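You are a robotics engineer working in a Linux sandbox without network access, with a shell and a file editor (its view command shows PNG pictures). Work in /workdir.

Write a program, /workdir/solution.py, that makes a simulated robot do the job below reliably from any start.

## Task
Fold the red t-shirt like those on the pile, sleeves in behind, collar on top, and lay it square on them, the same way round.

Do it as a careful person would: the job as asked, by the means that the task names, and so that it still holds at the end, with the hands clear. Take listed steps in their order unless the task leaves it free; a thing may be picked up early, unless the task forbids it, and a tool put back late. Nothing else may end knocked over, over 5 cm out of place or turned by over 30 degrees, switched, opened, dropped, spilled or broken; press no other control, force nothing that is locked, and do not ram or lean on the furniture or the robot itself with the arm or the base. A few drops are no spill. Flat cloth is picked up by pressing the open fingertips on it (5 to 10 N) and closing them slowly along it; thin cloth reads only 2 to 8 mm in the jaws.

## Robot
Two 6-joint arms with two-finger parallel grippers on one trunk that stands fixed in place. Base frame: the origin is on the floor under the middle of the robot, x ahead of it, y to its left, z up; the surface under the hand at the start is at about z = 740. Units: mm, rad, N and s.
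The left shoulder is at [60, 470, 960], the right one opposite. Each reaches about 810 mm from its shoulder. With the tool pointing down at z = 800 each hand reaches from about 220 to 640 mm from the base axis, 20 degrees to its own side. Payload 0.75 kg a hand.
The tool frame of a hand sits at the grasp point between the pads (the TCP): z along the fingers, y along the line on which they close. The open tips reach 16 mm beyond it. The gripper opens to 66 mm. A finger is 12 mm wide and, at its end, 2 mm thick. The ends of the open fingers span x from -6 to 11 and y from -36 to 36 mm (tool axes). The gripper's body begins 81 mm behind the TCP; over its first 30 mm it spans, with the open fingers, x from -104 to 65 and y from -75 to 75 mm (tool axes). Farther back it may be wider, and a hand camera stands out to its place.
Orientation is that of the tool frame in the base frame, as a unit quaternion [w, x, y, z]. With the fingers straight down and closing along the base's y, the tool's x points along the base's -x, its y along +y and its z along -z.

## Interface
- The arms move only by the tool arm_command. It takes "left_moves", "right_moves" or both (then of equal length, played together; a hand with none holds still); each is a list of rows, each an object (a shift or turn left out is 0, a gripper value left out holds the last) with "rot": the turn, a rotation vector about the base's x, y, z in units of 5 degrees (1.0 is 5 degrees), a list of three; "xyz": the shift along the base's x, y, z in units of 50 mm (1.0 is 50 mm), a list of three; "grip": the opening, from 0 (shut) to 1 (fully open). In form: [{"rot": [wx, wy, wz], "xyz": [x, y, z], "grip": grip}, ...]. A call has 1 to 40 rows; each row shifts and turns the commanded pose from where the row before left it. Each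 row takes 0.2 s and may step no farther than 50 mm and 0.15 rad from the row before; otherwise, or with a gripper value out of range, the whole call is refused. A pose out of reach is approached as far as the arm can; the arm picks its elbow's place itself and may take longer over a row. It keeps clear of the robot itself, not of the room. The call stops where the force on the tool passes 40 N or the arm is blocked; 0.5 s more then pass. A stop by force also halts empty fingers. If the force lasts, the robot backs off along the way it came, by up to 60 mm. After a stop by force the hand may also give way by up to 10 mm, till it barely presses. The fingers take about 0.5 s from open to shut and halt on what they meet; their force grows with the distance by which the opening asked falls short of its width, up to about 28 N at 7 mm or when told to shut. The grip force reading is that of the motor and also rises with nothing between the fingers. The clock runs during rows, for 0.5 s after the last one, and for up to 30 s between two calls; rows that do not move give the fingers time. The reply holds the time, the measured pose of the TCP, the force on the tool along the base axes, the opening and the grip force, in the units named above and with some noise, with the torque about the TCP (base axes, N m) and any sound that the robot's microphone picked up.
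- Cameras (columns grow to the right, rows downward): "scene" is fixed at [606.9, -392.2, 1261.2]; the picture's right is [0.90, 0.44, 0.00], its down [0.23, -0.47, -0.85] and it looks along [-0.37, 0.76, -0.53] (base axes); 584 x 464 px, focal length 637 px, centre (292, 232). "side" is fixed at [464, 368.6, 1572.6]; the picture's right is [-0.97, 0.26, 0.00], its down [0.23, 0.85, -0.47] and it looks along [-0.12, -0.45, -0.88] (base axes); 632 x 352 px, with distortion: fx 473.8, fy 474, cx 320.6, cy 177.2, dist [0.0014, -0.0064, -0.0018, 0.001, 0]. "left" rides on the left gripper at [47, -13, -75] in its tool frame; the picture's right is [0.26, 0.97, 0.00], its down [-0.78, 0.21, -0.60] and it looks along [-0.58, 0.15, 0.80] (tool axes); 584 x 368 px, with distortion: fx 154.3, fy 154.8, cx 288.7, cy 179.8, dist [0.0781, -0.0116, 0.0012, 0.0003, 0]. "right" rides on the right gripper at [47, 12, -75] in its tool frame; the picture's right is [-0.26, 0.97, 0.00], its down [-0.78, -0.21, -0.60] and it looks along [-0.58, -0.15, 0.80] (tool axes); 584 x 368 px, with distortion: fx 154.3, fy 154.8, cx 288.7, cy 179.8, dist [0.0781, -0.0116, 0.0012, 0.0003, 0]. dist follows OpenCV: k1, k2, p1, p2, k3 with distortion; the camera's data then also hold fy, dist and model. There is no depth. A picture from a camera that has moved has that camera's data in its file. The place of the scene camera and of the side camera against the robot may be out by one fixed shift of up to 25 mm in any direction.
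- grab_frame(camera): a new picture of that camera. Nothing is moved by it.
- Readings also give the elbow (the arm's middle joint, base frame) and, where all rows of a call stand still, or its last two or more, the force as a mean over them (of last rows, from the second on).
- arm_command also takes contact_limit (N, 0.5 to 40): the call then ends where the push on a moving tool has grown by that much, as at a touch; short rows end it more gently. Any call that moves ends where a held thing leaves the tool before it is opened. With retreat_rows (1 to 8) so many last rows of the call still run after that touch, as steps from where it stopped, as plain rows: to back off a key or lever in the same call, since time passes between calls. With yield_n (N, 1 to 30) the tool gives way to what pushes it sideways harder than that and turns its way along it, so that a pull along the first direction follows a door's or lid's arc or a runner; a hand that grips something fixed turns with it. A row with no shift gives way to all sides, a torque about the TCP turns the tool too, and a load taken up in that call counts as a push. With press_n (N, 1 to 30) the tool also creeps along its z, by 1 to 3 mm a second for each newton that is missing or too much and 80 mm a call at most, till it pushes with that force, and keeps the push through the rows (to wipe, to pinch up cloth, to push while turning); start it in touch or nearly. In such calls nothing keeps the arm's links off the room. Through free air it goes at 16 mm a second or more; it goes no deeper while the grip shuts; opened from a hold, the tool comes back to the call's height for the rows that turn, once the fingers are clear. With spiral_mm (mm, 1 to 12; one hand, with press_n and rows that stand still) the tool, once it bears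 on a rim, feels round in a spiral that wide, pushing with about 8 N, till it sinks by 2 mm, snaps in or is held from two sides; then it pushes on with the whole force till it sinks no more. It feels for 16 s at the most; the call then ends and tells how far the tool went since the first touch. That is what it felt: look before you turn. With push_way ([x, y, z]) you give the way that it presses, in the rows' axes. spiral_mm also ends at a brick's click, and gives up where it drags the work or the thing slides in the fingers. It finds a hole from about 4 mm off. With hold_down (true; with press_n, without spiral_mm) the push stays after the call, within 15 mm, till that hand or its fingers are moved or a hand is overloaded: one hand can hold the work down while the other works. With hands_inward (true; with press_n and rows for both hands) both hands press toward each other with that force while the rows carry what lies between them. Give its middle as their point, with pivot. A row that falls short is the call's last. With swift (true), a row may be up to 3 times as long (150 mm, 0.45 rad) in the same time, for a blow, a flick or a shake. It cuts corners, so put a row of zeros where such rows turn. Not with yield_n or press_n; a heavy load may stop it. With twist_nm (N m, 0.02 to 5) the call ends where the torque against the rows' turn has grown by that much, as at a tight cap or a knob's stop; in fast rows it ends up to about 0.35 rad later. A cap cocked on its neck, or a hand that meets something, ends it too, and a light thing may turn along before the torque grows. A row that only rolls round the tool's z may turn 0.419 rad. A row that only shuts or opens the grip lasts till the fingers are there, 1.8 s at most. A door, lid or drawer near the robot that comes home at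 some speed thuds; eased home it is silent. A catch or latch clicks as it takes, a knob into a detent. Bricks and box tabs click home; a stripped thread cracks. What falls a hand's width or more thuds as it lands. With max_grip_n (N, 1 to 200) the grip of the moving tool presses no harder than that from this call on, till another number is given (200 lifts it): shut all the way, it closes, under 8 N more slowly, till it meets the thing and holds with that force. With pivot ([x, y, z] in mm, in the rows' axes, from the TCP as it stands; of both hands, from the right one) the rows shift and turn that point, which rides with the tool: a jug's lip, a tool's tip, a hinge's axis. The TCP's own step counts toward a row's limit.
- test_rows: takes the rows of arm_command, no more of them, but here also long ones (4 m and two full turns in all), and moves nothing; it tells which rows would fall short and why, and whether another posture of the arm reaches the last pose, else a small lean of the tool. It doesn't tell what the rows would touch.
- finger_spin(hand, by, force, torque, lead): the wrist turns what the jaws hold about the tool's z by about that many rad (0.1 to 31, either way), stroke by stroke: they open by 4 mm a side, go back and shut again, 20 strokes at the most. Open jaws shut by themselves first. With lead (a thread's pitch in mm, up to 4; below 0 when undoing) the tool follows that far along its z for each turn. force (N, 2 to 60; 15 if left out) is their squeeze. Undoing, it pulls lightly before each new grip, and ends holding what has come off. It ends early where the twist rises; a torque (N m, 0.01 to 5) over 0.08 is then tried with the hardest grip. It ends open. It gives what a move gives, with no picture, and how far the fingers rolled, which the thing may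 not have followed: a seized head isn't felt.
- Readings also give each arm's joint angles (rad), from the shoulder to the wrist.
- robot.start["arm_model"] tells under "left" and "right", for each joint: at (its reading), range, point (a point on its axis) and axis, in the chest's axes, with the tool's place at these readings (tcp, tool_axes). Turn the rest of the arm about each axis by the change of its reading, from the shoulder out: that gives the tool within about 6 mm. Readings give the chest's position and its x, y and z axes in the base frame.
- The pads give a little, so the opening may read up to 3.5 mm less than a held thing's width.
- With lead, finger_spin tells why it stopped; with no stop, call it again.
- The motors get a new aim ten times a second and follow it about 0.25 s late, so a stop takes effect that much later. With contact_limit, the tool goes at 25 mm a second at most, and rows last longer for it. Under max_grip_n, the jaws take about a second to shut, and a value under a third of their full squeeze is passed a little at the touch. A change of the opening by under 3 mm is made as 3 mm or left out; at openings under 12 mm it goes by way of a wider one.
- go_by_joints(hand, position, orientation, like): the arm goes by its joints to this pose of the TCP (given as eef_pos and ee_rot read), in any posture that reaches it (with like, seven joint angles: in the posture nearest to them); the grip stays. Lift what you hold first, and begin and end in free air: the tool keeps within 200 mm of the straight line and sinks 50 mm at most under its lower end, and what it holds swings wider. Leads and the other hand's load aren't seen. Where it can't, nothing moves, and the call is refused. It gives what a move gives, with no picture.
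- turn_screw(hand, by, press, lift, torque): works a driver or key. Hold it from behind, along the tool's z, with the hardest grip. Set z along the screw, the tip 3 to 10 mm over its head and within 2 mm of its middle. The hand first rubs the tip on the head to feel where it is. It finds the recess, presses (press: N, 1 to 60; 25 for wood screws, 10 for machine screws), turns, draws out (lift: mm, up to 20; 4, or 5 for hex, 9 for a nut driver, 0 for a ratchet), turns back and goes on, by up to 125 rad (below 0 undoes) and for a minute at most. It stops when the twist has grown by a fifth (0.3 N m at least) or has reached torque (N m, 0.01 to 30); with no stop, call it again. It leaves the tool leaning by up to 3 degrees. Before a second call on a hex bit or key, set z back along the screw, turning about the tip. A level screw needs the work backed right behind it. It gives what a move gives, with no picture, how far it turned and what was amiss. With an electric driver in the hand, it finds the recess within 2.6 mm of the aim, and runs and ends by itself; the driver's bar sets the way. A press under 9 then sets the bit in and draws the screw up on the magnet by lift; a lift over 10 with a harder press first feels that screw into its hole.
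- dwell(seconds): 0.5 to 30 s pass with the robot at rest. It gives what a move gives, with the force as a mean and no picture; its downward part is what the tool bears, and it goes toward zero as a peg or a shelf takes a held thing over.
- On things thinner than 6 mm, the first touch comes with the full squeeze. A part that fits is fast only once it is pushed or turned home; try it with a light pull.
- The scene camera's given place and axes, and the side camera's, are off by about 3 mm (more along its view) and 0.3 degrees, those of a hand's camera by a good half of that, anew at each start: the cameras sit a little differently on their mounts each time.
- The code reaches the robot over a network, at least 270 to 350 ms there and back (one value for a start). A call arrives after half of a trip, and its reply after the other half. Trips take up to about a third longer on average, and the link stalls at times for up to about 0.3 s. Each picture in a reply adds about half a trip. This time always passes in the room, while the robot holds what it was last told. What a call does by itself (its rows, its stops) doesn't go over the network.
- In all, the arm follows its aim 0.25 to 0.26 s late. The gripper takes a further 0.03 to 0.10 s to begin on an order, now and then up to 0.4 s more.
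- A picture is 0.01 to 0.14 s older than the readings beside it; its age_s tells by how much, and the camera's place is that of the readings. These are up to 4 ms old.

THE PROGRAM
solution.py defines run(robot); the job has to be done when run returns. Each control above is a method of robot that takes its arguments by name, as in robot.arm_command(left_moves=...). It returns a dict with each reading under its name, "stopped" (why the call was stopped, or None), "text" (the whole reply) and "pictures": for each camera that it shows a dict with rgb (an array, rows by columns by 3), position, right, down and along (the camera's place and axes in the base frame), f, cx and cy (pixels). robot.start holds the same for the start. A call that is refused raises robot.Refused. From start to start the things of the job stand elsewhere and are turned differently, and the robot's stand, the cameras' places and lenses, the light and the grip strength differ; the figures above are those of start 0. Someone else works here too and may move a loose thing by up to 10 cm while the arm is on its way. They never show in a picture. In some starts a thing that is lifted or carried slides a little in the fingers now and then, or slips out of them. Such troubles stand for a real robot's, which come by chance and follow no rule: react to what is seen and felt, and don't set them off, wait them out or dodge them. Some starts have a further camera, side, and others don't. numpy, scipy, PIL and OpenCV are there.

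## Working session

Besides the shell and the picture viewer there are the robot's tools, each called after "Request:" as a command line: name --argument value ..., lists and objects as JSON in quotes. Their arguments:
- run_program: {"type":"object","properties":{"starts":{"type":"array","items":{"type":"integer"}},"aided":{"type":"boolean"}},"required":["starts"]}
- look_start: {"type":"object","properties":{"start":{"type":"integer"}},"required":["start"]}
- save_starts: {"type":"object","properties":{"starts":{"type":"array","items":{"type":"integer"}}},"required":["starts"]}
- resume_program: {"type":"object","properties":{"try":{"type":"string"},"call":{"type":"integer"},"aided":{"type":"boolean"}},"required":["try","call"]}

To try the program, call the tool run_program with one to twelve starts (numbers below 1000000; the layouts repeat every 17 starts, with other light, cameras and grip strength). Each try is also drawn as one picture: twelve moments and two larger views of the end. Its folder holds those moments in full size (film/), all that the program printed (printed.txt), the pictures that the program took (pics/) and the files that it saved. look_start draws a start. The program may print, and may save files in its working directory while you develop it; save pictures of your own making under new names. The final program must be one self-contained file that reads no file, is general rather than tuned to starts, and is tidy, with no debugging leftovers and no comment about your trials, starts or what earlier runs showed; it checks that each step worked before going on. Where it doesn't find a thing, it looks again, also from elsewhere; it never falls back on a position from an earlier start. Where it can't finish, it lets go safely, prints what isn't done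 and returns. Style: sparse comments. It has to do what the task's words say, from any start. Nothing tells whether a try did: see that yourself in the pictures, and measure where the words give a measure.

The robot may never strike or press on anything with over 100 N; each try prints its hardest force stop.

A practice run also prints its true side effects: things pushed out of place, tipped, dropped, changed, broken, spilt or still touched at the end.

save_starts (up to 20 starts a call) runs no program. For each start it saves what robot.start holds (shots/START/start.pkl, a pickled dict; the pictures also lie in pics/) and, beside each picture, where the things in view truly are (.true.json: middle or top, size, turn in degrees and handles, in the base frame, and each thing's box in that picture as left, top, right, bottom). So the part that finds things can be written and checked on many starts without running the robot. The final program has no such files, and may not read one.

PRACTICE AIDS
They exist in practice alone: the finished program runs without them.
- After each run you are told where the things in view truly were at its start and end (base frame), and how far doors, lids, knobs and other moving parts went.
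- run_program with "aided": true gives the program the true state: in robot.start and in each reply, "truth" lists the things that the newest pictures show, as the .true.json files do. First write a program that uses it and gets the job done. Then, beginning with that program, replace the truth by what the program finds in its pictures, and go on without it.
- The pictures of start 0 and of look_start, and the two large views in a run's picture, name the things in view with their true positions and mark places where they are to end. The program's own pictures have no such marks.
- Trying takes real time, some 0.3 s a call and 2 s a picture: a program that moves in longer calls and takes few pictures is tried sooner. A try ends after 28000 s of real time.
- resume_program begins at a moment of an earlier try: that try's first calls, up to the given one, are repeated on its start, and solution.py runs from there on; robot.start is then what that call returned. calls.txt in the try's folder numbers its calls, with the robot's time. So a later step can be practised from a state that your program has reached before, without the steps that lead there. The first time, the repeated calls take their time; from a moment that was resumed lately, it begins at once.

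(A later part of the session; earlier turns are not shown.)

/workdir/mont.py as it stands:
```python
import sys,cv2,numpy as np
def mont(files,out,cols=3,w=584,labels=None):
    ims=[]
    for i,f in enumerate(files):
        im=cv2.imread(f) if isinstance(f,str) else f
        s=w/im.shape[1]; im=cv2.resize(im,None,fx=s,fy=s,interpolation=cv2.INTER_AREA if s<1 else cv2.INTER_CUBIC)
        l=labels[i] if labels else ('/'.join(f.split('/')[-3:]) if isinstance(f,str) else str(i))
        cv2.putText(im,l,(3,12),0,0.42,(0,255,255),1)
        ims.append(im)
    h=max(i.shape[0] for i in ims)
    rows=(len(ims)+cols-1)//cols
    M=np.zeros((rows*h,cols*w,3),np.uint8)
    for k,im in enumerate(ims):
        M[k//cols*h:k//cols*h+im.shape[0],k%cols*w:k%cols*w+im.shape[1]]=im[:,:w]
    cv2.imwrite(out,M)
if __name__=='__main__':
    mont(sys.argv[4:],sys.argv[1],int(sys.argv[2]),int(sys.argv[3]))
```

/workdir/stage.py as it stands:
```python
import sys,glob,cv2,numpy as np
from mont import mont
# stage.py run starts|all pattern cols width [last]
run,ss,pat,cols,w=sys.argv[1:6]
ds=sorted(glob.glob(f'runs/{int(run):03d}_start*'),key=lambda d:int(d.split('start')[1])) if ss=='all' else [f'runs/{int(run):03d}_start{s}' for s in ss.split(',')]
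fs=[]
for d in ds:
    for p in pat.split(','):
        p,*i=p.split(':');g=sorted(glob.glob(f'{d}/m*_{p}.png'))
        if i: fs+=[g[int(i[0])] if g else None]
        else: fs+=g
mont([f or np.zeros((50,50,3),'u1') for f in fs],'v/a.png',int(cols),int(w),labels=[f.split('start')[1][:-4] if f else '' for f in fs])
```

```bash
cd /workdir && cat p_job.py
```

```text
PRESS = TABLE + 12
TOUCH = TABLE + 26
DOWN = dict(push_way=[0, 0, -1])
LOOKS = ({'left': pose((430, 420), 1130, -90, (0, -25)), 'right': pose((400, -250), 1130, 90, (0, 25))},
         {'left': pose((330, 300), 1130, -20, (-12, -12)), 'right': pose((330, -170), 1130, 20, (-8, 10))},
         {'left': pose((480, 330), 1080, -60, (5, -10)), 'right': pose((430, -200), 1080, 60, (10, 15))})
# Where the shirt has to lie for each fold so that both hands reach it, and by how much it may be off.
STATIONS = (((445, 75, 89), (35, 25, 9)), ((420, 75, 89), (75, 55, 20)), ((465, 60, 0), (45, 40, 18)))


class Job:
    def __init__(self, robot):
        self.robot = robot
        self.arms = Arms(robot)
        self.eyes = Eyes()
        self.scene = None
        self.shirt = None
        self.folds = 0

    def view(self, camera):
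        picture = self.robot.grab_frame(camera=camera)['pictures'][camera]
        return View(camera, picture, self.arms.wrist(camera) if camera in HANDS else None)

    def shoot(self, poses):
        self.arms.travel(poses, opening=0., rest=4)
        views = [self.view(camera) for camera in [*poses, 'scene']]
        self.scene = views[-1]
        if self.shirt is not None:
            self.eyes.register(views)
        return views

    def disturbed(self):
        """True if bare table shows where there was cloth at the last look."""
        cloth = cv2.erode(self.scene.cloth, disc(9))
        gone = (cloth & self.view('scene').bare).sum()
        LOG('  gone', gone, cloth.sum())
        return gone > max(.04 * cloth.sum(), 300)

    def pile_looks(self):
        x, y = (450, 550) if self.eyes.pile is None else self.eyes.pile[:2]
        return [{'left': pose((x + dx, y + dy), z, yaw)} for dx, dy, z, yaw in
                ((-30, 15, 1165, -90), (0, -20, 1120, 0), (10, -110, 1080, 40))]

    def survey(self):
        """Finds the table, the flat shirt and the pile."""
        views = self.shoot({**LOOKS[0], **self.pile_looks()[0]})
        for poses in LOOKS:
            views += self.shoot(poses)[:2]
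            if self.eyes.calibrate(views):
                shirt, (seen, match, _) = self.eyes.find_shirt(views, np.r_[[0.] * 4, [100.] * 6], 0, 180, np.inf, True)
                if seen > .8 and match > .9:
                    self.shirt = shirt
                    trace_shirt(self, 'survey', seen, match, _)
                    return self.locate_pile(views)
        raise Unfinished('no shirt is seen lying flat')

    def locate_pile(self, views=()):
        views = list(views)
        for k in range(0 if views else 1, 4):
            if k:
                views += self.shoot(self.pile_looks()[k - 1])
            pile, (seen, match, _) = self.eyes.find_pile(views, shirt_outline(self.shirt, self.folds))
            trace_pile(self, pile, seen, match)
            if match > .85:
                self.eyes.pile = pile
                if seen > .93 or k == 3:
                    return
        raise Unfinished('the pile is not seen')

    def locate_shirt(self, expected=None, folded=0):
        """Finds the shirt as it should be after the last step or, failing that, as it was before."""
        guesses = [(self.shirt, self.folds)]
        if expected is not None:
            guesses.insert(0, (expected, self.folds + folded))
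        views = []
        for poses in LOOKS:
            views += self.shoot(poses)
            found = []
            for guess, self.folds in guesses:
                self.shirt, (seen, match, spill) = self.eyes.find_shirt(views, guess, self.folds, *(
                    (30, 160) if poses is LOOKS[0] else (60, 400)))
                trace_shirt(self, 'look', seen, match, spill)
                if seen > .9 and match > .93 and spill < 25:
                    return
                found.append((match * min(seen / .7, 1) - spill / 600, self.shirt, self.folds))
        score, self.shirt, self.folds = max(found, key=lambda f: f[0])
        if score < .75:
            raise Unfinished('the shirt has rumpled')

    def press_points(self, goal):
        """A spot on the cloth for each hand that stays in its reach all the way to the goal."""
        inset, span, reach = (70, 120, 680) if self.folds == 2 else (40, 180, 590)
        grid = np.mgrid[-220:221:10, -160:161:10].reshape(2, -1).T.astype(float)
        depth = -outside(to_base(grid, self.shirt), shirt_outline(self.shirt, self.folds))
        grid = grid[depth > min(inset, depth.max() - 8)]
        halfway = (self.shirt[:3] + goal) / 2
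        points = {}
        for hand in HANDS:
            far = np.max([np.linalg.norm(to_base(grid, p) - SHOULDER[hand][:2], axis=1)
                          for p in (self.shirt, halfway, goal)], 0)
            wish = SIDE[hand] * span * way(0 if self.folds == 2 else 80 - halfway[2])
            points[hand] = grid[np.argmin(np.linalg.norm(grid - wish, axis=1) + 3 * np.maximum(far - reach, 0))]
        return points

    def slide(self, station):
        """Presses the fingertips on the cloth and carries it over the table."""
        start = self.shirt[:3]
        goal = np.r_[station[:2], start[2] + np.clip(1.05 * wrap(station[2] - start[2]), -105, 105)]
        points = self.press_points(goal)
        strip = self.folds == 2
        yaws = {'left': 0, 'right': 0} if strip else {'left': -90, 'right': 50}

        def hands(t, z):
            p = start + t * (goal - start) + np.sin(np.pi * t) * np.array([0 if strip else 12, 8, 0])
            return {h: pose(to_base(points[h], p), z, yaws[h] + (t - .5) * (goal - start)[2]) for h in HANDS}

        self.arms.hover(hands(0, TABLE + 90), 33. if strip else 53.)
        if self.disturbed():
            return self.locate_shirt()
        if self.arms.move([hands(0, PRESS)], 200):
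            press = dict(press_n=7, wait=3, **DOWN) if strip else {}
            self.arms.move([hands(t, PRESS) for t in np.linspace(0, 1, 9)[1:]], 130, **press)
        self.arms.move([self.arms.shifted(HANDS, 90 * UP)], 200)
        self.locate_shirt(np.r_[goal, self.shirt[3:]])

    def pinch(self, spots, opening, least):
        """Pinches the cloth up at these poses, again where a hand got less than `least`. False if it has been moved."""
        arms = self.arms
        arms.hover({h: q + np.r_[75 * UP, 0, 0, 0] for h, q in spots.items()}, opening)
        if self.disturbed():
            return False
        hands = list(spots)
        for attempt in range(4):
            arms.move([{h: spots[h] for h in hands}], 200, opening)
            for _ in range(4):
                steps = int(max(arms.width(h) for h in hands) / T['pstep']) + 1
                rows = {h: [(arms.aim[h] - np.r_[.2 * (k + 1) * UP, 0, 0, 0], w) for k, w in enumerate(
                    [None, None, *np.linspace(arms.width(h), 0, steps + 1)[1:], 0, 0, 0])] for h in hands}
                if arms.play(rows, press_n=6 + attempt, **DOWN) and all(arms.width(h) < 16 for h in hands):
                    break
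            hands = [h for h in hands if not (least if attempt < 2 else 1.5) < arms.width(h) < 16]
            if not hands:
                return True
            opening = min(opening + 10, OPEN)
            arms.move([arms.shifted(hands, 8 * UP)], 100, 12.)
            arms.move([arms.shifted(hands, 45 * UP)], 100, 26.)
            arms.move([arms.shifted(hands, 0 * UP)], 100, opening)
        raise Unfinished('the fingers get no hold of the cloth')

    def fold_side(self):
        """Lifts the shirt along the fold line till side and sleeve hang, and lays it down over them."""
        side, (hem, top), back, over = ((1, T['w1'], 150, 20), (-1, T['w2'], 135, 0))[self.folds]
        ends = to_base([(448 - MIDDLE, side * top), (22 - MIDDLE, side * hem)], self.shirt)
        along = heading(ends[0] - ends[1])
        out = side * way(along + 90)

        def hands(s, z, taut=4):
            return {h: pose(p + s * out + SIDE[h] * taut * way(along), z, along - 90 - 90 * SIDE[h])
                    for h, p in zip(HANDS, ends)}

        if not self.pinch(hands(0, PRESS, 0), 46., 1.5):
            return self.locate_shirt()
        lift = [hands(-back * share, TOUCH + z) for share, z in ((.08, 59), (.4, 137), (1, 180))]
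        lay = [hands(-back * .6, TOUCH + 94), hands(over * .3 - back * .25, TOUCH + 38), hands(over, TOUCH + 18)]
        if self.arms.carry(lift, 200, retreat=1):
            self.arms.carry(lay, 160)
        self.arms.let_go(HANDS)
        expected = self.shirt.copy()
        expected[:2] += (over + 10) * out
        expected[4 + 3 * self.folds:7 + 3 * self.folds] = np.linspace(hem, top, 3)
        self.locate_shirt(expected, 1)

    def fold_across(self):
        """Lifts the strip by its middle and lays it down, the hem half first."""
        s = self.shirt
        CUT = T['cut']
        left, right = (np.interp(CUT, np.linspace(s[3], 440, 3), w) for w in (s[4:7], s[7:10]))
        middle = to_base((CUT - MIDDLE, (left - right) / 2), s)
        half = T['half']
        # The hands lean apart so that their bodies clear each other.
        splay = np.interp(half, [28, 35, 45, 55], [34, 29, 24, 19])

        def hands(p, z, turn, lean, taut=T['xtaut'], roll=T['xroll']):
            return {h: pose(p + SIDE[h] * (half + taut + roll * .25) * way(turn + 90), z, turn + 90 * SIDE[h],
                            lean * way(turn) - SIDE[h] * (splay + roll) * way(turn + 90)) for h in HANDS}

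        if not self.pinch(hands(middle, PRESS, s[2], 0, 0, 0), T['xop'], 3.7):
            return self.locate_shirt()
        stops = [hands(middle + (20, 0), TABLE + 130, s[2], 10), hands(middle + (65, 0), TABLE + 220, 0, 25)]
        stops += [hands(np.array([x, 40]), TABLE + z, 0, lean, roll=T['xroll'] * k) for x, z, lean, k in
                  ((585, 272 + T['xdz'], 42, 1), (505, 248 + T['xdz'], 36, 1), (420, 214 + T['xdz'], 26, 1),
                   (350, 148, 13, .6), (302, 60, 2, 0))]
        self.arms.carry(stops, T['xspeed'], retreat=.4)
        self.arms.let_go(HANDS)
        self.locate_shirt(np.r_[275, 38, 0, CUT, s[4:]], 1)

    def scoop(self):
        """Runs a fingertip in under the folded shirt's left edge and shuts on all layers. False if it has been moved."""
        s = self.shirt
        u = (s[3] + 486) / 2 + T['ahead']
        edge = to_base((u - MIDDLE, np.interp(u, np.linspace(s[3], 460, 3), s[4:7])), s)
        turn = s[2] + np.degrees((s[6] - s[9] - s[4] + s[7]) / 2 / (470 - s[3]))
        across = way(turn + 90)
        lean, second, last, rise = T['scoop']

        def hand(depth, opening, z=TABLE + 3):
            q = pose(edge - depth * across, z, turn, -lean * across)
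            return by_fingertip(q, opening)

        for first in (-12, -24, -36):
            self.arms.hover({'left': hand(first, OPEN, TABLE + 80)}, OPEN)
            if first == -12 and self.disturbed():
                return False
            self.arms.move([{'left': hand(first, OPEN)}], 200)
            rows = [(hand(d, OPEN), OPEN) for d in np.r_[[first] * 3, np.arange(first, second + 1, 4.)]]
            if self.arms.play({'left': rows}, press_n=2, **DOWN):
                self.arms.play({'left': [(hand(second + (last - second) * t, OPEN * (1 - t), TABLE + 3 + rise * t),
                                          OPEN * (1 - t)) for t in np.r_[np.linspace(0, 1, 8)[1:], 1]]})
                if self.arms.width('left') > 5:
                    return True
            self.arms.move([self.arms.shifted(['left'], 6 * UP)], 100, 55.)
            self.arms.move([{'left': hand(first - 15, OPEN, TABLE + 20)}], 100, OPEN)
        raise Unfinished('the fingers get no hold of the folded shirt')

    def over_pile(self, v, z, lean):
        """The fingertips at `v` to the left of the pile's middle, leaned so that the wrist stays off the wall."""
        pile, table = self.eyes.pile, self.eyes.table
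        tip = to_base((T['ahead'] + T['endu'], v), pile)
        room = table[3] - to_own(tip, np.r_[0, 0, table[4]])[1]
        least = np.degrees(np.arcsin(np.clip(max((118 - room) / 216, (95 - room) / 100), -.9, .6)))
        return {'left': by_fingertip(pose(tip, PILE_TOP + z, pile[2], max(lean, least) * way(pile[2] + 90)))}

    def lay_on_pile(self):
        """Draws the folded shirt to the pile, lifts its corners clear of the edge and lays it down."""
        arms, lean, high, low = self.arms, -T['carry'], T['high'], T['endz']
        end = (self.shirt[5] + self.shirt[8]) / 2 - T['grip']
        stops = [arms.shifted(['left'], (0, 15, 25))]
        if to_own(arms.aim['left'][:2], self.eyes.pile)[1] < -320:
            stops.append(self.over_pile(-270, 10, min(lean, -25)))
        stops += [self.over_pile(v, high * share, lean) for v, share in ((-190, .45), (-115, .85), (-60, 1))]
        stops += [self.over_pile(end + v, low + (high - low) * share, lean) for v, share in
                  ((-62, .82), (-30, .47), (-8, .13), (0, 0))]
        if not arms.carry(stops, T['cspeed']):
            return arms.let_go(['left'], OPEN)
        # The opening fingers tip the upright edge outward as they rise.
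        arms.play({'left': [(self.over_pile(end + v, max(18 + z, low + z / 2), lean)['left'], opening) for v, z, opening in
                            ((4, 1, 16), (10, 2, 28), (15, 5, 36), (19, 12, 36), (24, 22, 36), (30, 34, 36),
                             (33, 50, 36), (26, 75, 36))]})

    def pat(self):
        pile = self.eyes.pile
        for v in T['pats']:
            above, on = ({'left': pose(to_base((0, v), pile), PILE_TOP + z, pile[2] - 90, 5 * way(pile[2] + 90))}
                         for z in (95, 20))
            self.arms.travel(above, OPEN)
            self.arms.move([on], 150)
        self.arms.move([above])

    def push(self, point, shift, ground):
        """Drags the folded shirt by the open fingertips; `ground` is the height of what it lies on."""
        yaw = wrap(2 * (heading(shift) - 60)) / 2 - 30
        lean = np.array([0, 6.])
        self.arms.travel({'left': pose(point, ground + 95, yaw, lean)}, OPEN)
        self.arms.move([{'left': pose(point, ground + 24, yaw, lean)}], 150)
        shift = shift * (1 + 9 / np.linalg.norm(shift))
        self.arms.move([{'left': pose(point + shift, ground + 24, yaw, lean)}], 50, wait=3, rest=2, press_n=4, **DOWN)
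        self.arms.move([self.arms.shifted(['left'], np.r_[-8 * way(heading(shift)), 80])])

    def offset_on_pile(self):
        """How far the shirt lies off the pile's middle, in the pile's axes. None if it is not on it."""
        views = []
        for poses in self.pile_looks():
            views += self.shoot(poses)
            over = self.eyes.overhang(views)
            trace_end(self, views, over)
            if over is not None:
                break
        else:
            raise Unfinished('the pile is not seen')
        if over.max() > 150 or self.eyes.stray(views) > 200:
            return None
        over = np.maximum(over, 0)
        return over[:2] - over[2:]

    def stack(self):
        for _ in range(4):
            self.locate_pile()
            middle = shirt_outline(self.shirt, 3).mean(0)
            gap = -to_own(middle, self.eyes.pile)[1]
            if gap < 360:
                self.push(middle, (gap - 400) * way(self.eyes.pile[2] + 90), TABLE)
            elif self.scoop():
                self.lay_on_pile()
                self.pat()
                offset = self.offset_on_pile()
                if offset is not None:
                    return self.square_up(offset)
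            self.locate_shirt()
        raise Unfinished('the shirt is folded but not on the pile')

    def square_up(self, offset):
        pile = self.eyes.pile
        if T['nudge']:
            self.push(to_base(-np.array(T['nudge']) / 2, pile), to_base(T['nudge'], pile) - pile[:2], PILE_TOP)
            offset = self.offset_on_pile()
        for _ in range(3):
            if offset is None or np.abs(offset).max() < 22:
                break
            self.push(to_base(np.clip(offset / 2, -60, 60), pile), to_base(-offset, pile) - pile[:2], PILE_TOP)
            offset = self.offset_on_pile()
        if offset is None or np.abs(offset).max() > 25:
            raise Unfinished('the shirt does not lie square on the pile')

    def work(self):
        self.survey()
        for _ in range(14):
            if self.folds == 3:
                return self.stack()
            station, slack = np.array(STATIONS[self.folds], float)
            off = self.shirt[:3] - station
            if (np.abs(np.r_[off[:2], wrap(off[2])]) > slack).any():
                self.slide(station)
            elif self.folds < 2:
                self.fold_side()
            else:
                self.fold_across()
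        raise Unfinished('the shirt is not folded')


def run(robot):
    trace_start(robot)
    job = Job(robot)
    try:
        job.work()
    except Unfinished as why:
        job.arms.withdraw()
        print('Not done:', why)
        LOG('NOT DONE', why)
```

Request:
run_program --starts '[0,1,2,3,4,5,6,7,8,9,11,12]' --aided true

```text
start 0: the program ran to its end; ended at 186 s after 88 calls; force stops 0; side effects: none; picture: runs/016_start0/film.png
truly, at the start (base frame, mm): red t-shirt middle [514.0, 132.0, 742.0], its own corners (two of the hem, then the upper outer ends) [[226.0, 266.0, 742.0], [290.0, -93.0, 743.0], [687.0, -117.0, 743.0], [591.0, 424.0, 743.0]], the middle of its top edge [735.0, 170.0, 742.0], 100% lying open; folded red t-shirt middle [463.0, 547.0, 771.0], turned -72.0 degrees; folded red t-shirt middle [473.0, 560.0, 750.0], turned -74.0 degrees
truly, at the end (base frame, mm): red t-shirt middle [454.0, 547.0, 795.0], its own corners (two of the hem, then the upper outer ends) [[514.0, 628.0, 788.0], [495.0, 598.0, 788.0], [550.0, 566.0, 784.0], [532.0, 543.0, 788.0]], the middle of its top edge [585.0, 545.0, 783.0], 29% lying open; folded red t-shirt middle [463.0, 547.0, 771.0], turned -72.0 degrees; folded red t-shirt middle [473.0, 560.0, 750.0], turned -74.0 degrees

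start 1: the program ran to its end; ended at 186 s after 91 calls; force stops 0; side effects: none; picture: runs/016_start1/film.png
truly, at the start (base frame, mm): red t-shirt middle [514.0, 132.0, 742.0], its own corners (two of the hem, then the upper outer ends) [[226.0, 266.0, 742.0], [290.0, -93.0, 743.0], [687.0, -117.0, 743.0], [591.0, 424.0, 743.0]], the middle of its top edge [735.0, 170.0, 742.0], 100% lying open; folded red t-shirt middle [402.0, 564.0, 771.0], turned -78.0 degrees; folded red t-shirt middle [413.0, 577.0, 750.0], turned -81.0 degrees
truly, at the end (base frame, mm): red t-shirt middle [380.0, 541.0, 793.0], its own corners (two of the hem, then the upper outer ends) [[461.0, 614.0, 792.0], [468.0, 526.0, 790.0], [436.0, 613.0, 795.0], [437.0, 534.0, 789.0]], the middle of its top edge [502.0, 573.0, 783.0], 27% lying open; folded red t-shirt middle [401.0, 568.0, 771.0], turned -78.0 degrees; folded red t-shirt middle [413.0, 577.0, 750.0], turned -81.0 degrees

start 2: the program ran to its end; ended at 187 s after 88 calls; force stops 0; side effects: none; picture: runs/016_start2/film.png
truly, at the start (base frame, mm): red t-shirt middle [514.0, 132.0, 742.0], its own corners (two of the hem, then the upper outer ends) [[226.0, 266.0, 742.0], [290.0, -93.0, 743.0], [687.0, -117.0, 743.0], [591.0, 424.0, 743.0]], the middle of its top edge [735.0, 170.0, 742.0], 100% lying open; folded red t-shirt middle [375.0, 581.0, 771.0], turned -83.0 degrees; folded red t-shirt middle [387.0, 590.0, 750.0], turned -86.0 degrees
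truly, at the end (base frame, mm): red t-shirt middle [361.0, 573.0, 795.0], its own corners (two of the hem, then the upper outer ends) [[455.0, 610.0, 793.0], [446.0, 534.0, 786.0], [435.0, 613.0, 798.0], [413.0, 546.0, 791.0]], the middle of its top edge [484.0, 567.0, 785.0], 26% lying open; folded red t-shirt middle [375.0, 581.0, 771.0], turned -83.0 degrees; folded red t-shirt middle [387.0, 590.0, 750.0], turned -86.0 degrees

start 3: the program ran to its end; ended at 194 s after 96 calls; force stops 0; side effects: none; picture: runs/016_start3/film.png
truly, at the start (base frame, mm): red t-shirt middle [514.0, 132.0, 742.0], its own corners (two of the hem, then the upper outer ends) [[226.0, 266.0, 742.0], [290.0, -93.0, 743.0], [687.0, -117.0, 743.0], [591.0, 424.0, 743.0]], the middle of its top edge [735.0, 170.0, 742.0], 100% lying open; folded red t-shirt middle [411.0, 574.0, 771.0], turned -89.0 degrees; folded red t-shirt middle [420.0, 577.0, 750.0], turned -92.0 degrees
truly, at the end (base frame, mm): red t-shirt middle [399.0, 549.0, 792.0], its own corners (two of the hem, then the upper outer ends) [[495.0, 568.0, 790.0], [478.0, 460.0, 775.0], [485.0, 577.0, 792.0], [454.0, 528.0, 794.0]], the middle of its top edge [525.0, 542.0, 787.0], 27% lying open; folded red t-shirt middle [411.0, 574.0, 771.0], turned -89.0 degrees; folded red t-shirt middle [420.0, 577.0, 750.0], turned -92.0 degrees

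start 4: the program ran to its end; ended at 180 s after 88 calls; force stops 0; side effects: none; picture: runs/016_start4/film.png
truly, at the start (base frame, mm): red t-shirt middle [514.0, 132.0, 742.0], its own corners (two of the hem, then the upper outer ends) [[226.0, 266.0, 742.0], [290.0, -93.0, 743.0], [687.0, -116.0, 743.0], [591.0, 424.0, 743.0]], the middle of its top edge [734.0, 171.0, 742.0], 100% lying open; folded red t-shirt middle [417.0, 566.0, 771.0], turned -93.0 degrees; folded red t-shirt middle [426.0, 566.0, 750.0], turned -96.0 degrees
truly, at the end (base frame, mm): red t-shirt middle [400.0, 527.0, 795.0], its own corners (two of the hem, then the upper outer ends) [[494.0, 543.0, 786.0], [476.0, 492.0, 786.0], [473.0, 501.0, 796.0], [450.0, 525.0, 791.0]], the middle of its top edge [518.0, 505.0, 783.0], 26% lying open; folded red t-shirt middle [418.0, 572.0, 771.0], turned -94.0 degrees

start 5: the program ran to its end; ended at 194 s after 88 calls; force stops 0; side effects: none; picture: runs/016_start5/film.png
truly, at the start (base frame, mm): red t-shirt middle [514.0, 132.0, 742.0], its own corners (two of the hem, then the upper outer ends) [[226.0, 266.0, 742.0], [290.0, -93.0, 743.0], [687.0, -117.0, 743.0], [591.0, 424.0, 743.0]], the middle of its top edge [735.0, 170.0, 742.0], 100% lying open; folded red t-shirt middle [503.0, 555.0, 771.0], turned -70.0 degrees; folded red t-shirt middle [511.0, 567.0, 750.0], turned -72.0 degrees
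truly, at the end (base frame, mm): red t-shirt middle [483.0, 532.0, 792.0], its own corners (two of the hem, then the upper outer ends) [[566.0, 627.0, 786.0], [591.0, 505.0, 790.0], [536.0, 587.0, 787.0], [535.0, 540.0, 787.0]], the middle of its top edge [592.0, 580.0, 783.0], 29% lying open; folded red t-shirt middle [503.0, 555.0, 771.0], turned -70.0 degrees; folded red t-shirt middle [511.0, 567.0, 750.0], turned -72.0 degrees

start 6: the program ran to its end; ended at 176 s after 88 calls; force stops 0; side effects: none; picture: runs/016_start6/film.png
truly, at the start (base frame, mm): red t-shirt middle [514.0, 132.0, 742.0], its own corners (two of the hem, then the upper outer ends) [[226.0, 266.0, 742.0], [290.0, -93.0, 743.0], [687.0, -117.0, 743.0], [591.0, 424.0, 743.0]], the middle of its top edge [735.0, 170.0, 742.0], 100% lying open; folded red t-shirt middle [401.0, 537.0, 771.0], turned -71.0 degrees; folded red t-shirt middle [410.0, 549.0, 750.0], turned -74.0 degrees
truly, at the end (base frame, mm): red t-shirt middle [388.0, 504.0, 791.0], its own corners (two of the hem, then the upper outer ends) [[465.0, 575.0, 792.0], [497.0, 470.0, 786.0], [454.0, 552.0, 788.0], [445.0, 498.0, 787.0]], the middle of its top edge [496.0, 550.0, 783.0], 27% lying open; folded red t-shirt middle [398.0, 543.0, 771.0], turned -70.0 degrees; folded red t-shirt middle [410.0, 550.0, 750.0], turned -73.0 degrees

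start 7: the program ran to its end; ended at 211 s after 104 calls; force stops 0; side effects: none; picture: runs/016_start7/film.png
truly, at the start (base frame, mm): red t-shirt middle [514.0, 132.0, 742.0], its own corners (two of the hem, then the upper outer ends) [[226.0, 266.0, 742.0], [290.0, -93.0, 743.0], [687.0, -117.0, 743.0], [591.0, 424.0, 743.0]], the middle of its top edge [735.0, 170.0, 742.0], 100% lying open; folded red t-shirt middle [450.0, 574.0, 771.0], turned -92.0 degrees; folded red t-shirt middle [459.0, 576.0, 750.0], turned -94.0 degrees
truly, at the end (base frame, mm): red t-shirt middle [439.0, 556.0, 790.0], its own corners (two of the hem, then the upper outer ends) [[541.0, 629.0, 791.0], [532.0, 461.0, 771.0], [523.0, 529.0, 788.0], [482.0, 577.0, 791.0]], the middle of its top edge [561.0, 590.0, 783.0], 31% lying open; folded red t-shirt middle [450.0, 581.0, 771.0], turned -93.0 degrees; folded red t-shirt middle [459.0, 577.0, 750.0], turned -95.0 degrees

start 8: the program ran to its end; ended at 224 s after 101 calls; force stops 0; side effects: none; picture: runs/016_start8/film.png
truly, at the start (base frame, mm): red t-shirt middle [514.0, 132.0, 742.0], its own corners (two of the hem, then the upper outer ends) [[226.0, 266.0, 742.0], [290.0, -93.0, 743.0], [687.0, -117.0, 743.0], [591.0, 424.0, 743.0]], the middle of its top edge [735.0, 170.0, 742.0], 100% lying open; folded red t-shirt middle [398.0, 556.0, 771.0], turned -89.0 degrees
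truly, at the end (base frame, mm): red t-shirt middle [394.0, 533.0, 788.0], its own corners (two of the hem, then the upper outer ends) [[482.0, 580.0, 803.0], [461.0, 436.0, 759.0], [485.0, 444.0, 750.0], [454.0, 548.0, 787.0]], the middle of its top edge [516.0, 578.0, 796.0], 32% lying open; folded red t-shirt middle [398.0, 556.0, 771.0], turned -89.0 degrees; folded red t-shirt middle [407.0, 560.0, 750.0], turned -91.0 degrees

start 9: the program ran to its end; ended at 214 s after 96 calls; force stops 0; side effects: none; picture: runs/016_start9/film.png
truly, at the start (base frame, mm): red t-shirt middle [514.0, 132.0, 742.0], its own corners (two of the hem, then the upper outer ends) [[226.0, 266.0, 742.0], [290.0, -93.0, 743.0], [687.0, -117.0, 743.0], [591.0, 424.0, 743.0]], the middle of its top edge [735.0, 170.0, 742.0], 100% lying open; folded red t-shirt middle [388.0, 559.0, 771.0], turned -89.0 degrees; folded red t-shirt middle [397.0, 563.0, 750.0], turned -91.0 degrees
truly, at the end (base frame, mm): red t-shirt middle [380.0, 535.0, 793.0], its own corners (two of the hem, then the upper outer ends) [[467.0, 601.0, 791.0], [494.0, 470.0, 788.0], [448.0, 543.0, 787.0], [429.0, 547.0, 787.0]], the middle of its top edge [491.0, 574.0, 783.0], 27% lying open; folded red t-shirt middle [388.0, 559.0, 771.0], turned -89.0 degrees; folded red t-shirt middle [397.0, 563.0, 750.0], turned -91.0 degrees

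start 11: the program ran to its end; ended at 208 s after 100 calls; force stops 0; side effects: none; picture: runs/016_start11/film.png
truly, at the start (base frame, mm): red t-shirt middle [514.0, 132.0, 742.0], its own corners (two of the hem, then the upper outer ends) [[226.0, 266.0, 742.0], [290.0, -93.0, 743.0], [687.0, -117.0, 743.0], [591.0, 424.0, 743.0]], the middle of its top edge [735.0, 170.0, 742.0], 100% lying open; folded red t-shirt middle [417.0, 552.0, 771.0], turned -80.0 degrees; folded red t-shirt middle [428.0, 565.0, 750.0], turned -83.0 degrees
truly, at the end (base frame, mm): red t-shirt middle [406.0, 531.0, 793.0], its own corners (two of the hem, then the upper outer ends) [[482.0, 602.0, 799.0], [503.0, 470.0, 787.0], [486.0, 546.0, 788.0], [461.0, 549.0, 787.0]], the middle of its top edge [518.0, 546.0, 783.0], 27% lying open; folded red t-shirt middle [416.0, 560.0, 771.0], turned -80.0 degrees; folded red t-shirt middle [428.0, 567.0, 750.0], turned -83.0 degrees

start 12: the program ran to its end; ended at 185 s after 88 calls; force stops 0; side effects: none; picture: runs/016_start12/film.png
truly, at the start (base frame, mm): red t-shirt middle [514.0, 132.0, 742.0], its own corners (two of the hem, then the upper outer ends) [[226.0, 266.0, 742.0], [290.0, -93.0, 743.0], [687.0, -117.0, 743.0], [591.0, 424.0, 743.0]], the middle of its top edge [735.0, 170.0, 742.0], 100% lying open; folded red t-shirt middle [533.0, 557.0, 771.0], turned -81.0 degrees; folded red t-shirt middle [545.0, 569.0, 750.0], turned -84.0 degrees
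truly, at the end (base frame, mm): red t-shirt middle [512.0, 536.0, 795.0], its own corners (two of the hem, then the upper outer ends) [[593.0, 587.0, 783.0], [612.0, 461.0, 773.0], [570.0, 572.0, 796.0], [565.0, 511.0, 791.0]], the middle of its top edge [621.0, 543.0, 783.0], 26% lying open; folded red t-shirt middle [533.0, 557.0, 771.0], turned -81.0 degrees; folded red t-shirt middle [545.0, 569.0, 750.0], turned -84.0 degrees
```

```bash
cd /workdir && python3 oc.py 16 2>&1 | head -90; python3 sh.py 16 2>&1 | head -40; python3 stage.py 16 all f3:-1,end:0 6 300
```

```text
== 0 high:85
   f2   hem   13   9 slv   22 -53 near   89  -82 =171 far  103  -85 =188
   f3   hem   60  33 slv   35 -28 near  100  -80 =180 far  105 -102 =207 | u near 11 0 far 233 236 hem 196 163 neck 249,-11 top 59 zmin 9
   end  hem   61  39 slv   -9 -25 near   84 -104 =188 far   92 -143 =235 | u near -115 -105 far 92 90 hem 74 46 neck 115,-40 top 95 zmin 39 pile [0. 0. 0.] [ 2.3 -3.1 12.1 10.9] stray 50.0
== 1 high:105
   f2   hem   18   2 slv   56 -36 near   83  -91 =174 far  109  -84 =193
   f3   hem   42 -34 slv   49 -25 near   96  -77 =173 far  117 -100 =217 | u near 17 -5 far 229 243 hem 222 198 neck 253,9 top 44 zmin 4
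   end  hem   37 -51 slv   41 -37 near   68 -106 =174 far  106 -115 =221 | u near -110 -145 far 67 101 hem 68 57 neck 100,-12 top 79 zmin 42 pile [0. 0. 0.] [-6.   1.4 11.3  9.2] stray 0.0
== 2 high:125
   f2   hem   31   6 slv   54 -53 near   91  -84 =175 far  106  -89 =195
   f3   hem   25 -34 slv   30 -39 near   88  -80 =168 far  106 -120 =226 | u near 18 6 far 241 241 hem 226 215 neck 256,-11 top 40 zmin 2
   end  hem   19 -55 slv   24 -39 near   88  -80 =168 far   89 -132 =221 | u near -99 -130 far 99 75 hem 83 65 neck 106,-27 top 82 zmin 41 pile [0. 0. 0.] [-5.9 -4.5 15.2  6.1] stray 0.0
== 3 high:65
   f2   hem   27 -13 slv   49 -48 near   92  -80 =172 far  105  -89 =194
   f3   hem    6 -51 slv   36 -37 near  100  -78 =178 far  112 -103 =215 | u near 24 4 far 235 247 hem 216 209 neck 254,4 top 41 zmin 6
   end  hem  -23-125 slv  -14 -65 near   71 -111 =182 far   44 -143 =187 | u near -107 -150 far 87 91 hem 71 55 neck 101,-49 top 76 zmin 25 pile [0. 0. 0.] [-7.6 -4.9 17.7 22.6] stray 0.0
   end2 hem   -7-115 slv    2 -47 near   81 -106 =187 far   45 -129 =174 | u near -102 -134 far 100 104 hem 84 65 neck 113,-34 top 76 zmin 35 pile [0. 0. 0.] [-4.2 -2.1 11.8 14.6] stray 0.0
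== 4 w1:(89,101),w2:(87,101),half:35,high:85,carry:-12
   f2   hem  -15  -8 slv  -11 -47 near   74  -88 =162 far   81 -108 =189
   f3   hem  -13  -1 slv  -34 -33 near   87 -100 =187 far   98 -118 =216 | u near 5 7 far 218 218 hem 203 176 neck 253,-18 top 53 zmin 3
   end  hem  -19 -71 slv  -62 -39 near   54 -137 =191 far   66 -128 =194 | u near -112 -115 far 84 101 hem 78 63 neck 104,-56 top 87 zmin 42 pile [0. 0. 0.] [-4.8  0.2  5.5 15.5] stray 0.0
== 5 w1:(89,101),w2:(87,101),half:35,high:105,carry:-12
   f2   hem   19 -23 slv   39 -47 near   90  -95 =185 far  111 -104 =215
   f3   hem   51 -61 slv   26 -18 near   93  -92 =185 far  124 -109 =233 | u near 6 -1 far 216 231 hem 232 209 neck 243,8 top 42 zmin 3
   end  hem   46 -77 slv   19 -25 near   85 -106 =191 far   94 -124 =218 | u near -105 -144 far 80 87 hem 84 66 neck 92,-7 top 82 zmin 34 pile [0. 0. 0.] [-5.8 -4.9 12.1 16.3] stray 0.0
== 6 w1:(89,101),w2:(87,101),half:35,high:125
   f2   hem   13 -40 slv   42 -67 near   87 -100 =187 far  102  -92 =194
   f3   hem   29 -53 slv   32 -38 near   90  -92 =182 far  117 -112 =229 | u near 5 3 far 225 237 hem 217 211 neck 245,6 top 41 zmin 3
   end  hem   15 -95 slv   -3 -51 near   65 -116 =181 far   88 -136 =224 | u near -102 -140 far 80 88 hem 73 69 neck 94,-19 top 84 zmin 29 pile [0. 0. 0.] [-4.5  4.1 -1.1 14. ] stray 0.0
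== 7 w1:(89,101),w2:(87,101),half:35,high:85
   f2   hem   39 -31 slv   39 -41 near   96  -98 =194 far  107  -99 =206
   f3   hem   47 -53 slv   11 -17 near   98  -95 =193 far  108 -123 =231 | u near 6 1 far 227 225 hem 220 212 neck 239,-3 top 38 zmin 6
   end  hem   37-115 slv  -54 -20 near   64 -144 =208 far  117 -156 =273 | u near -101 -103 far 71 89 hem 88 88 neck 110,-9 top 79 zmin 12 pile [0. 0. 0.] [-1.1 -1.1  1.  28.7] stray 0.0
   end2 hem   53-116 slv  -48  -2 near   58 -138 =196 far  121 -137 =258 | u near -107 -82 far 77 92 hem 88 88 neck 110,15 top 94 zmin 31 pile [ 0.  7. -1.] [-1.8  7.5  3.2 22.5] stray 0.0
== 8 w1:(89,101),w2:(87,101),half:29,high:105
   f2   hem   21 -47 slv   17 -63 near   94 -110 =204 far   96 -115 =211
   f3   hem   32 -40 slv  -18 -31 near   95  -73 =168 far  104 -140 =244 | u near 8 15 far 228 223 hem 211 195 neck 244,6 top 56 zmin 1
   end  hem    8-135 slv -122 -28 near   66 -143 =209 far  105 -183 =288 | u near -108 -97 far 95 91 hem 88 65 neck 119,6 top 82 zmin 2 pile [0. 0. 0.] [ 4.7 -1.7  0.2 37.1] stray 0.0
   end2 hem   23-121 slv -114  -9 near   75 -134 =209 far  111 -162 =273 | u near -115 -97 far 91 79 hem 84 61 neck 118,20 top 86 zmin 10 pile [0. 0. 0.] [ 3.7  8.4  4.7 30. ] stray 0.0
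== 9 w1:(89,101),w2:(87,101),half:29,high:85,carry:15
   f2   hem   13 -24 slv   14 -37 near   87 -102 =189 far  110 -101 =211
   f3   hem   32  -7 slv   14 -29 near  101  -80 =181 far  115 -111 =226 | u near 9 8 far 231 231 hem 220 232 neck 245,-2 top 39 zmin 3
   end  hem   33 -94 slv  -33 -30 near   41 -154 =195 far  109 -145 =254 | u near -105 -62 far 75 95 hem 79 105 neck 105,-5 top 91 zmin 36 pile [0. 0. 0.] [-5.2 -2.5 -1.3 32.5] stray 0.0
   end2 hem   41 -91 slv  -17 -13 near   54 -145 =199 far  113 -112 =225 | u near -103 -57 far 79 101 hem 80 104 neck 103,13 top 96 zmin 43 pile [0. 0. 0.] [-4.8  6.5 -0.2 21.9] stray 0.0
== 11 w1:(89,101),w2:(87,101),half:29,high:105,carry:15
   f2   hem   26 -19 slv   39 -24 near   92  -93 =185 far  107  -99 =206
   f3   hem   46 -25 slv   30 -17 near   93  -91 =184 far  112 -115 =227 | u near -4 6 far 227 227 hem 209 204 neck 242,-8 top 39 zmin 5
   end  hem   21-111 slv  -45 -34 near   67 -144 =211 far   86 -159 =245 | u near -98 -101 far 92 81 hem 76 73 neck 96,-47 top 89 zmin 27 pile [0. 0. 0.] None stray 0.0
   end2 hem   30-104 slv  -26 -19 near   66 -139 =205 far   81 -140 =221 | u near -100 -91 far 95 78 hem 72 70 neck 98,-31 top 92 zmin 40 pile [-1.  8.  0.] [-6.4  6.   0.  17.3] stray 0.0
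== 12 high:95,cspeed:140
   f2   hem   19 -11 slv   25 -84 near   86  -90 =176 far   77 -112 =189
   f3   hem   44 -15 slv   23 -41 near   81  -89 =170 far  105 -117 =222 | u near 10 22 far 229 222 hem 225 219 neck 237,-7 top 41 zmin 7
   end  hem   20-107 slv    9 -50 near   68 -106 =174 far   92 -139 =231 | u near -118 -130 far 75 61 hem 64 63 neck 85,-28 top 81 zmin 33 pile [0. 0. 0.] [-6.7 -4.7 10.9 21.2] stray 0.0
16  0 neck -40 rel. to neck: hem   30  35 slv  -15  32 near   13   5 far   16 -12 | d-6,z43,F13 d37,z44,F2 d42,z40,F3 w 10.2 high:85
16  1 neck -12 rel. to neck: hem   16   4 slv   13   9 near   -7  -8 far   10   6 | d-8,z39,F2 d33,z32,F8 d39,z28,F-0 w 6.0 high:105
16  2 neck -27 rel. to neck: hem   10  -5 slv   10  16 near   16  16 far   -1   4 | d-9,z41,F3 d32,z36,F5 d39,z32,F1 w 7.6 high:125
16  3 neck -49 rel. to neck: hem   24 -21 slv    3  25 near   24  20 far  -15  13 | d-9,z40,F3 d31,z36,F5 d42,z35,F1 w 5.7 high:65
16  4 neck -56 rel. to neck: hem   32 -32 slv   10  32 near    5   1 far    6  28 | d-7,z41,F3 d36,z31,F4 d40,z33,F-0 w 5.8 w1:(89,101),w2:(87,101),half:35,high:85,carry:-12
16  5 neck  -7 rel. to neck: hem   10  -1 slv    8   8 near    7   1 far  -15   0 | d-10,z38,F2 d33,z36,F1 d38,z37,F2 w 6.1 w1:(89,101),w2:(87,101),half:35,high:105,carry:-12
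16  6 neck -19 rel. to neck: hem   11 -17 slv  -10  12 near    0   1 far   -4   1 | d-12,z41,F4 d33,z34,F3 d35,z34,F1 w 6.3 w1:(89,101),w2:(87,101),half:35,high:125
16  7 neck  -9 rel. to neck: hem   -4 -56 slv  -59   3 near  -28 -43 far   15 -27 | d-8,z40,F3 d35,z40,F3 d37,z39,F2 w 5.9 w1:(89,101),w2:(87,101),half:35,high:85
16  8 neck   6 rel. to neck: hem  -24 -95 slv -104   3 near  -29 -70 far    1 -43 | d-6,z42,F12 d35,z44,F2 d40,z40,F1 w 9.0 w1:(89,101),w2:(87,101),half:29,high:105
16  9 neck  -5 rel. to neck: hem    4 -84 slv  -44   2 near  -57 -71 far   -3 -31 | d-8,z40,F6 d34,z41,F2 d40,z39,F0 w 6.6 w1:(89,101),w2:(87,101),half:29,high:85,carry:15
16 11 neck -47 rel. to neck: hem   14 -47 slv  -36  22 near   13 -14 far   13  -5 | d-9,z41,F7 d34,z42,F2 d39,z39,F2 w 6.8 w1:(89,101),w2:(87,101),half:29,high:105,carry:15
16 12 neck -28 rel. to neck: hem   -3 -71 slv    7  12 near    8   4 far    8  -1 | d-8,z39,F2 d33,z29,F8 d39,z29,F-0 w 8.1 high:95,cspeed:140
```

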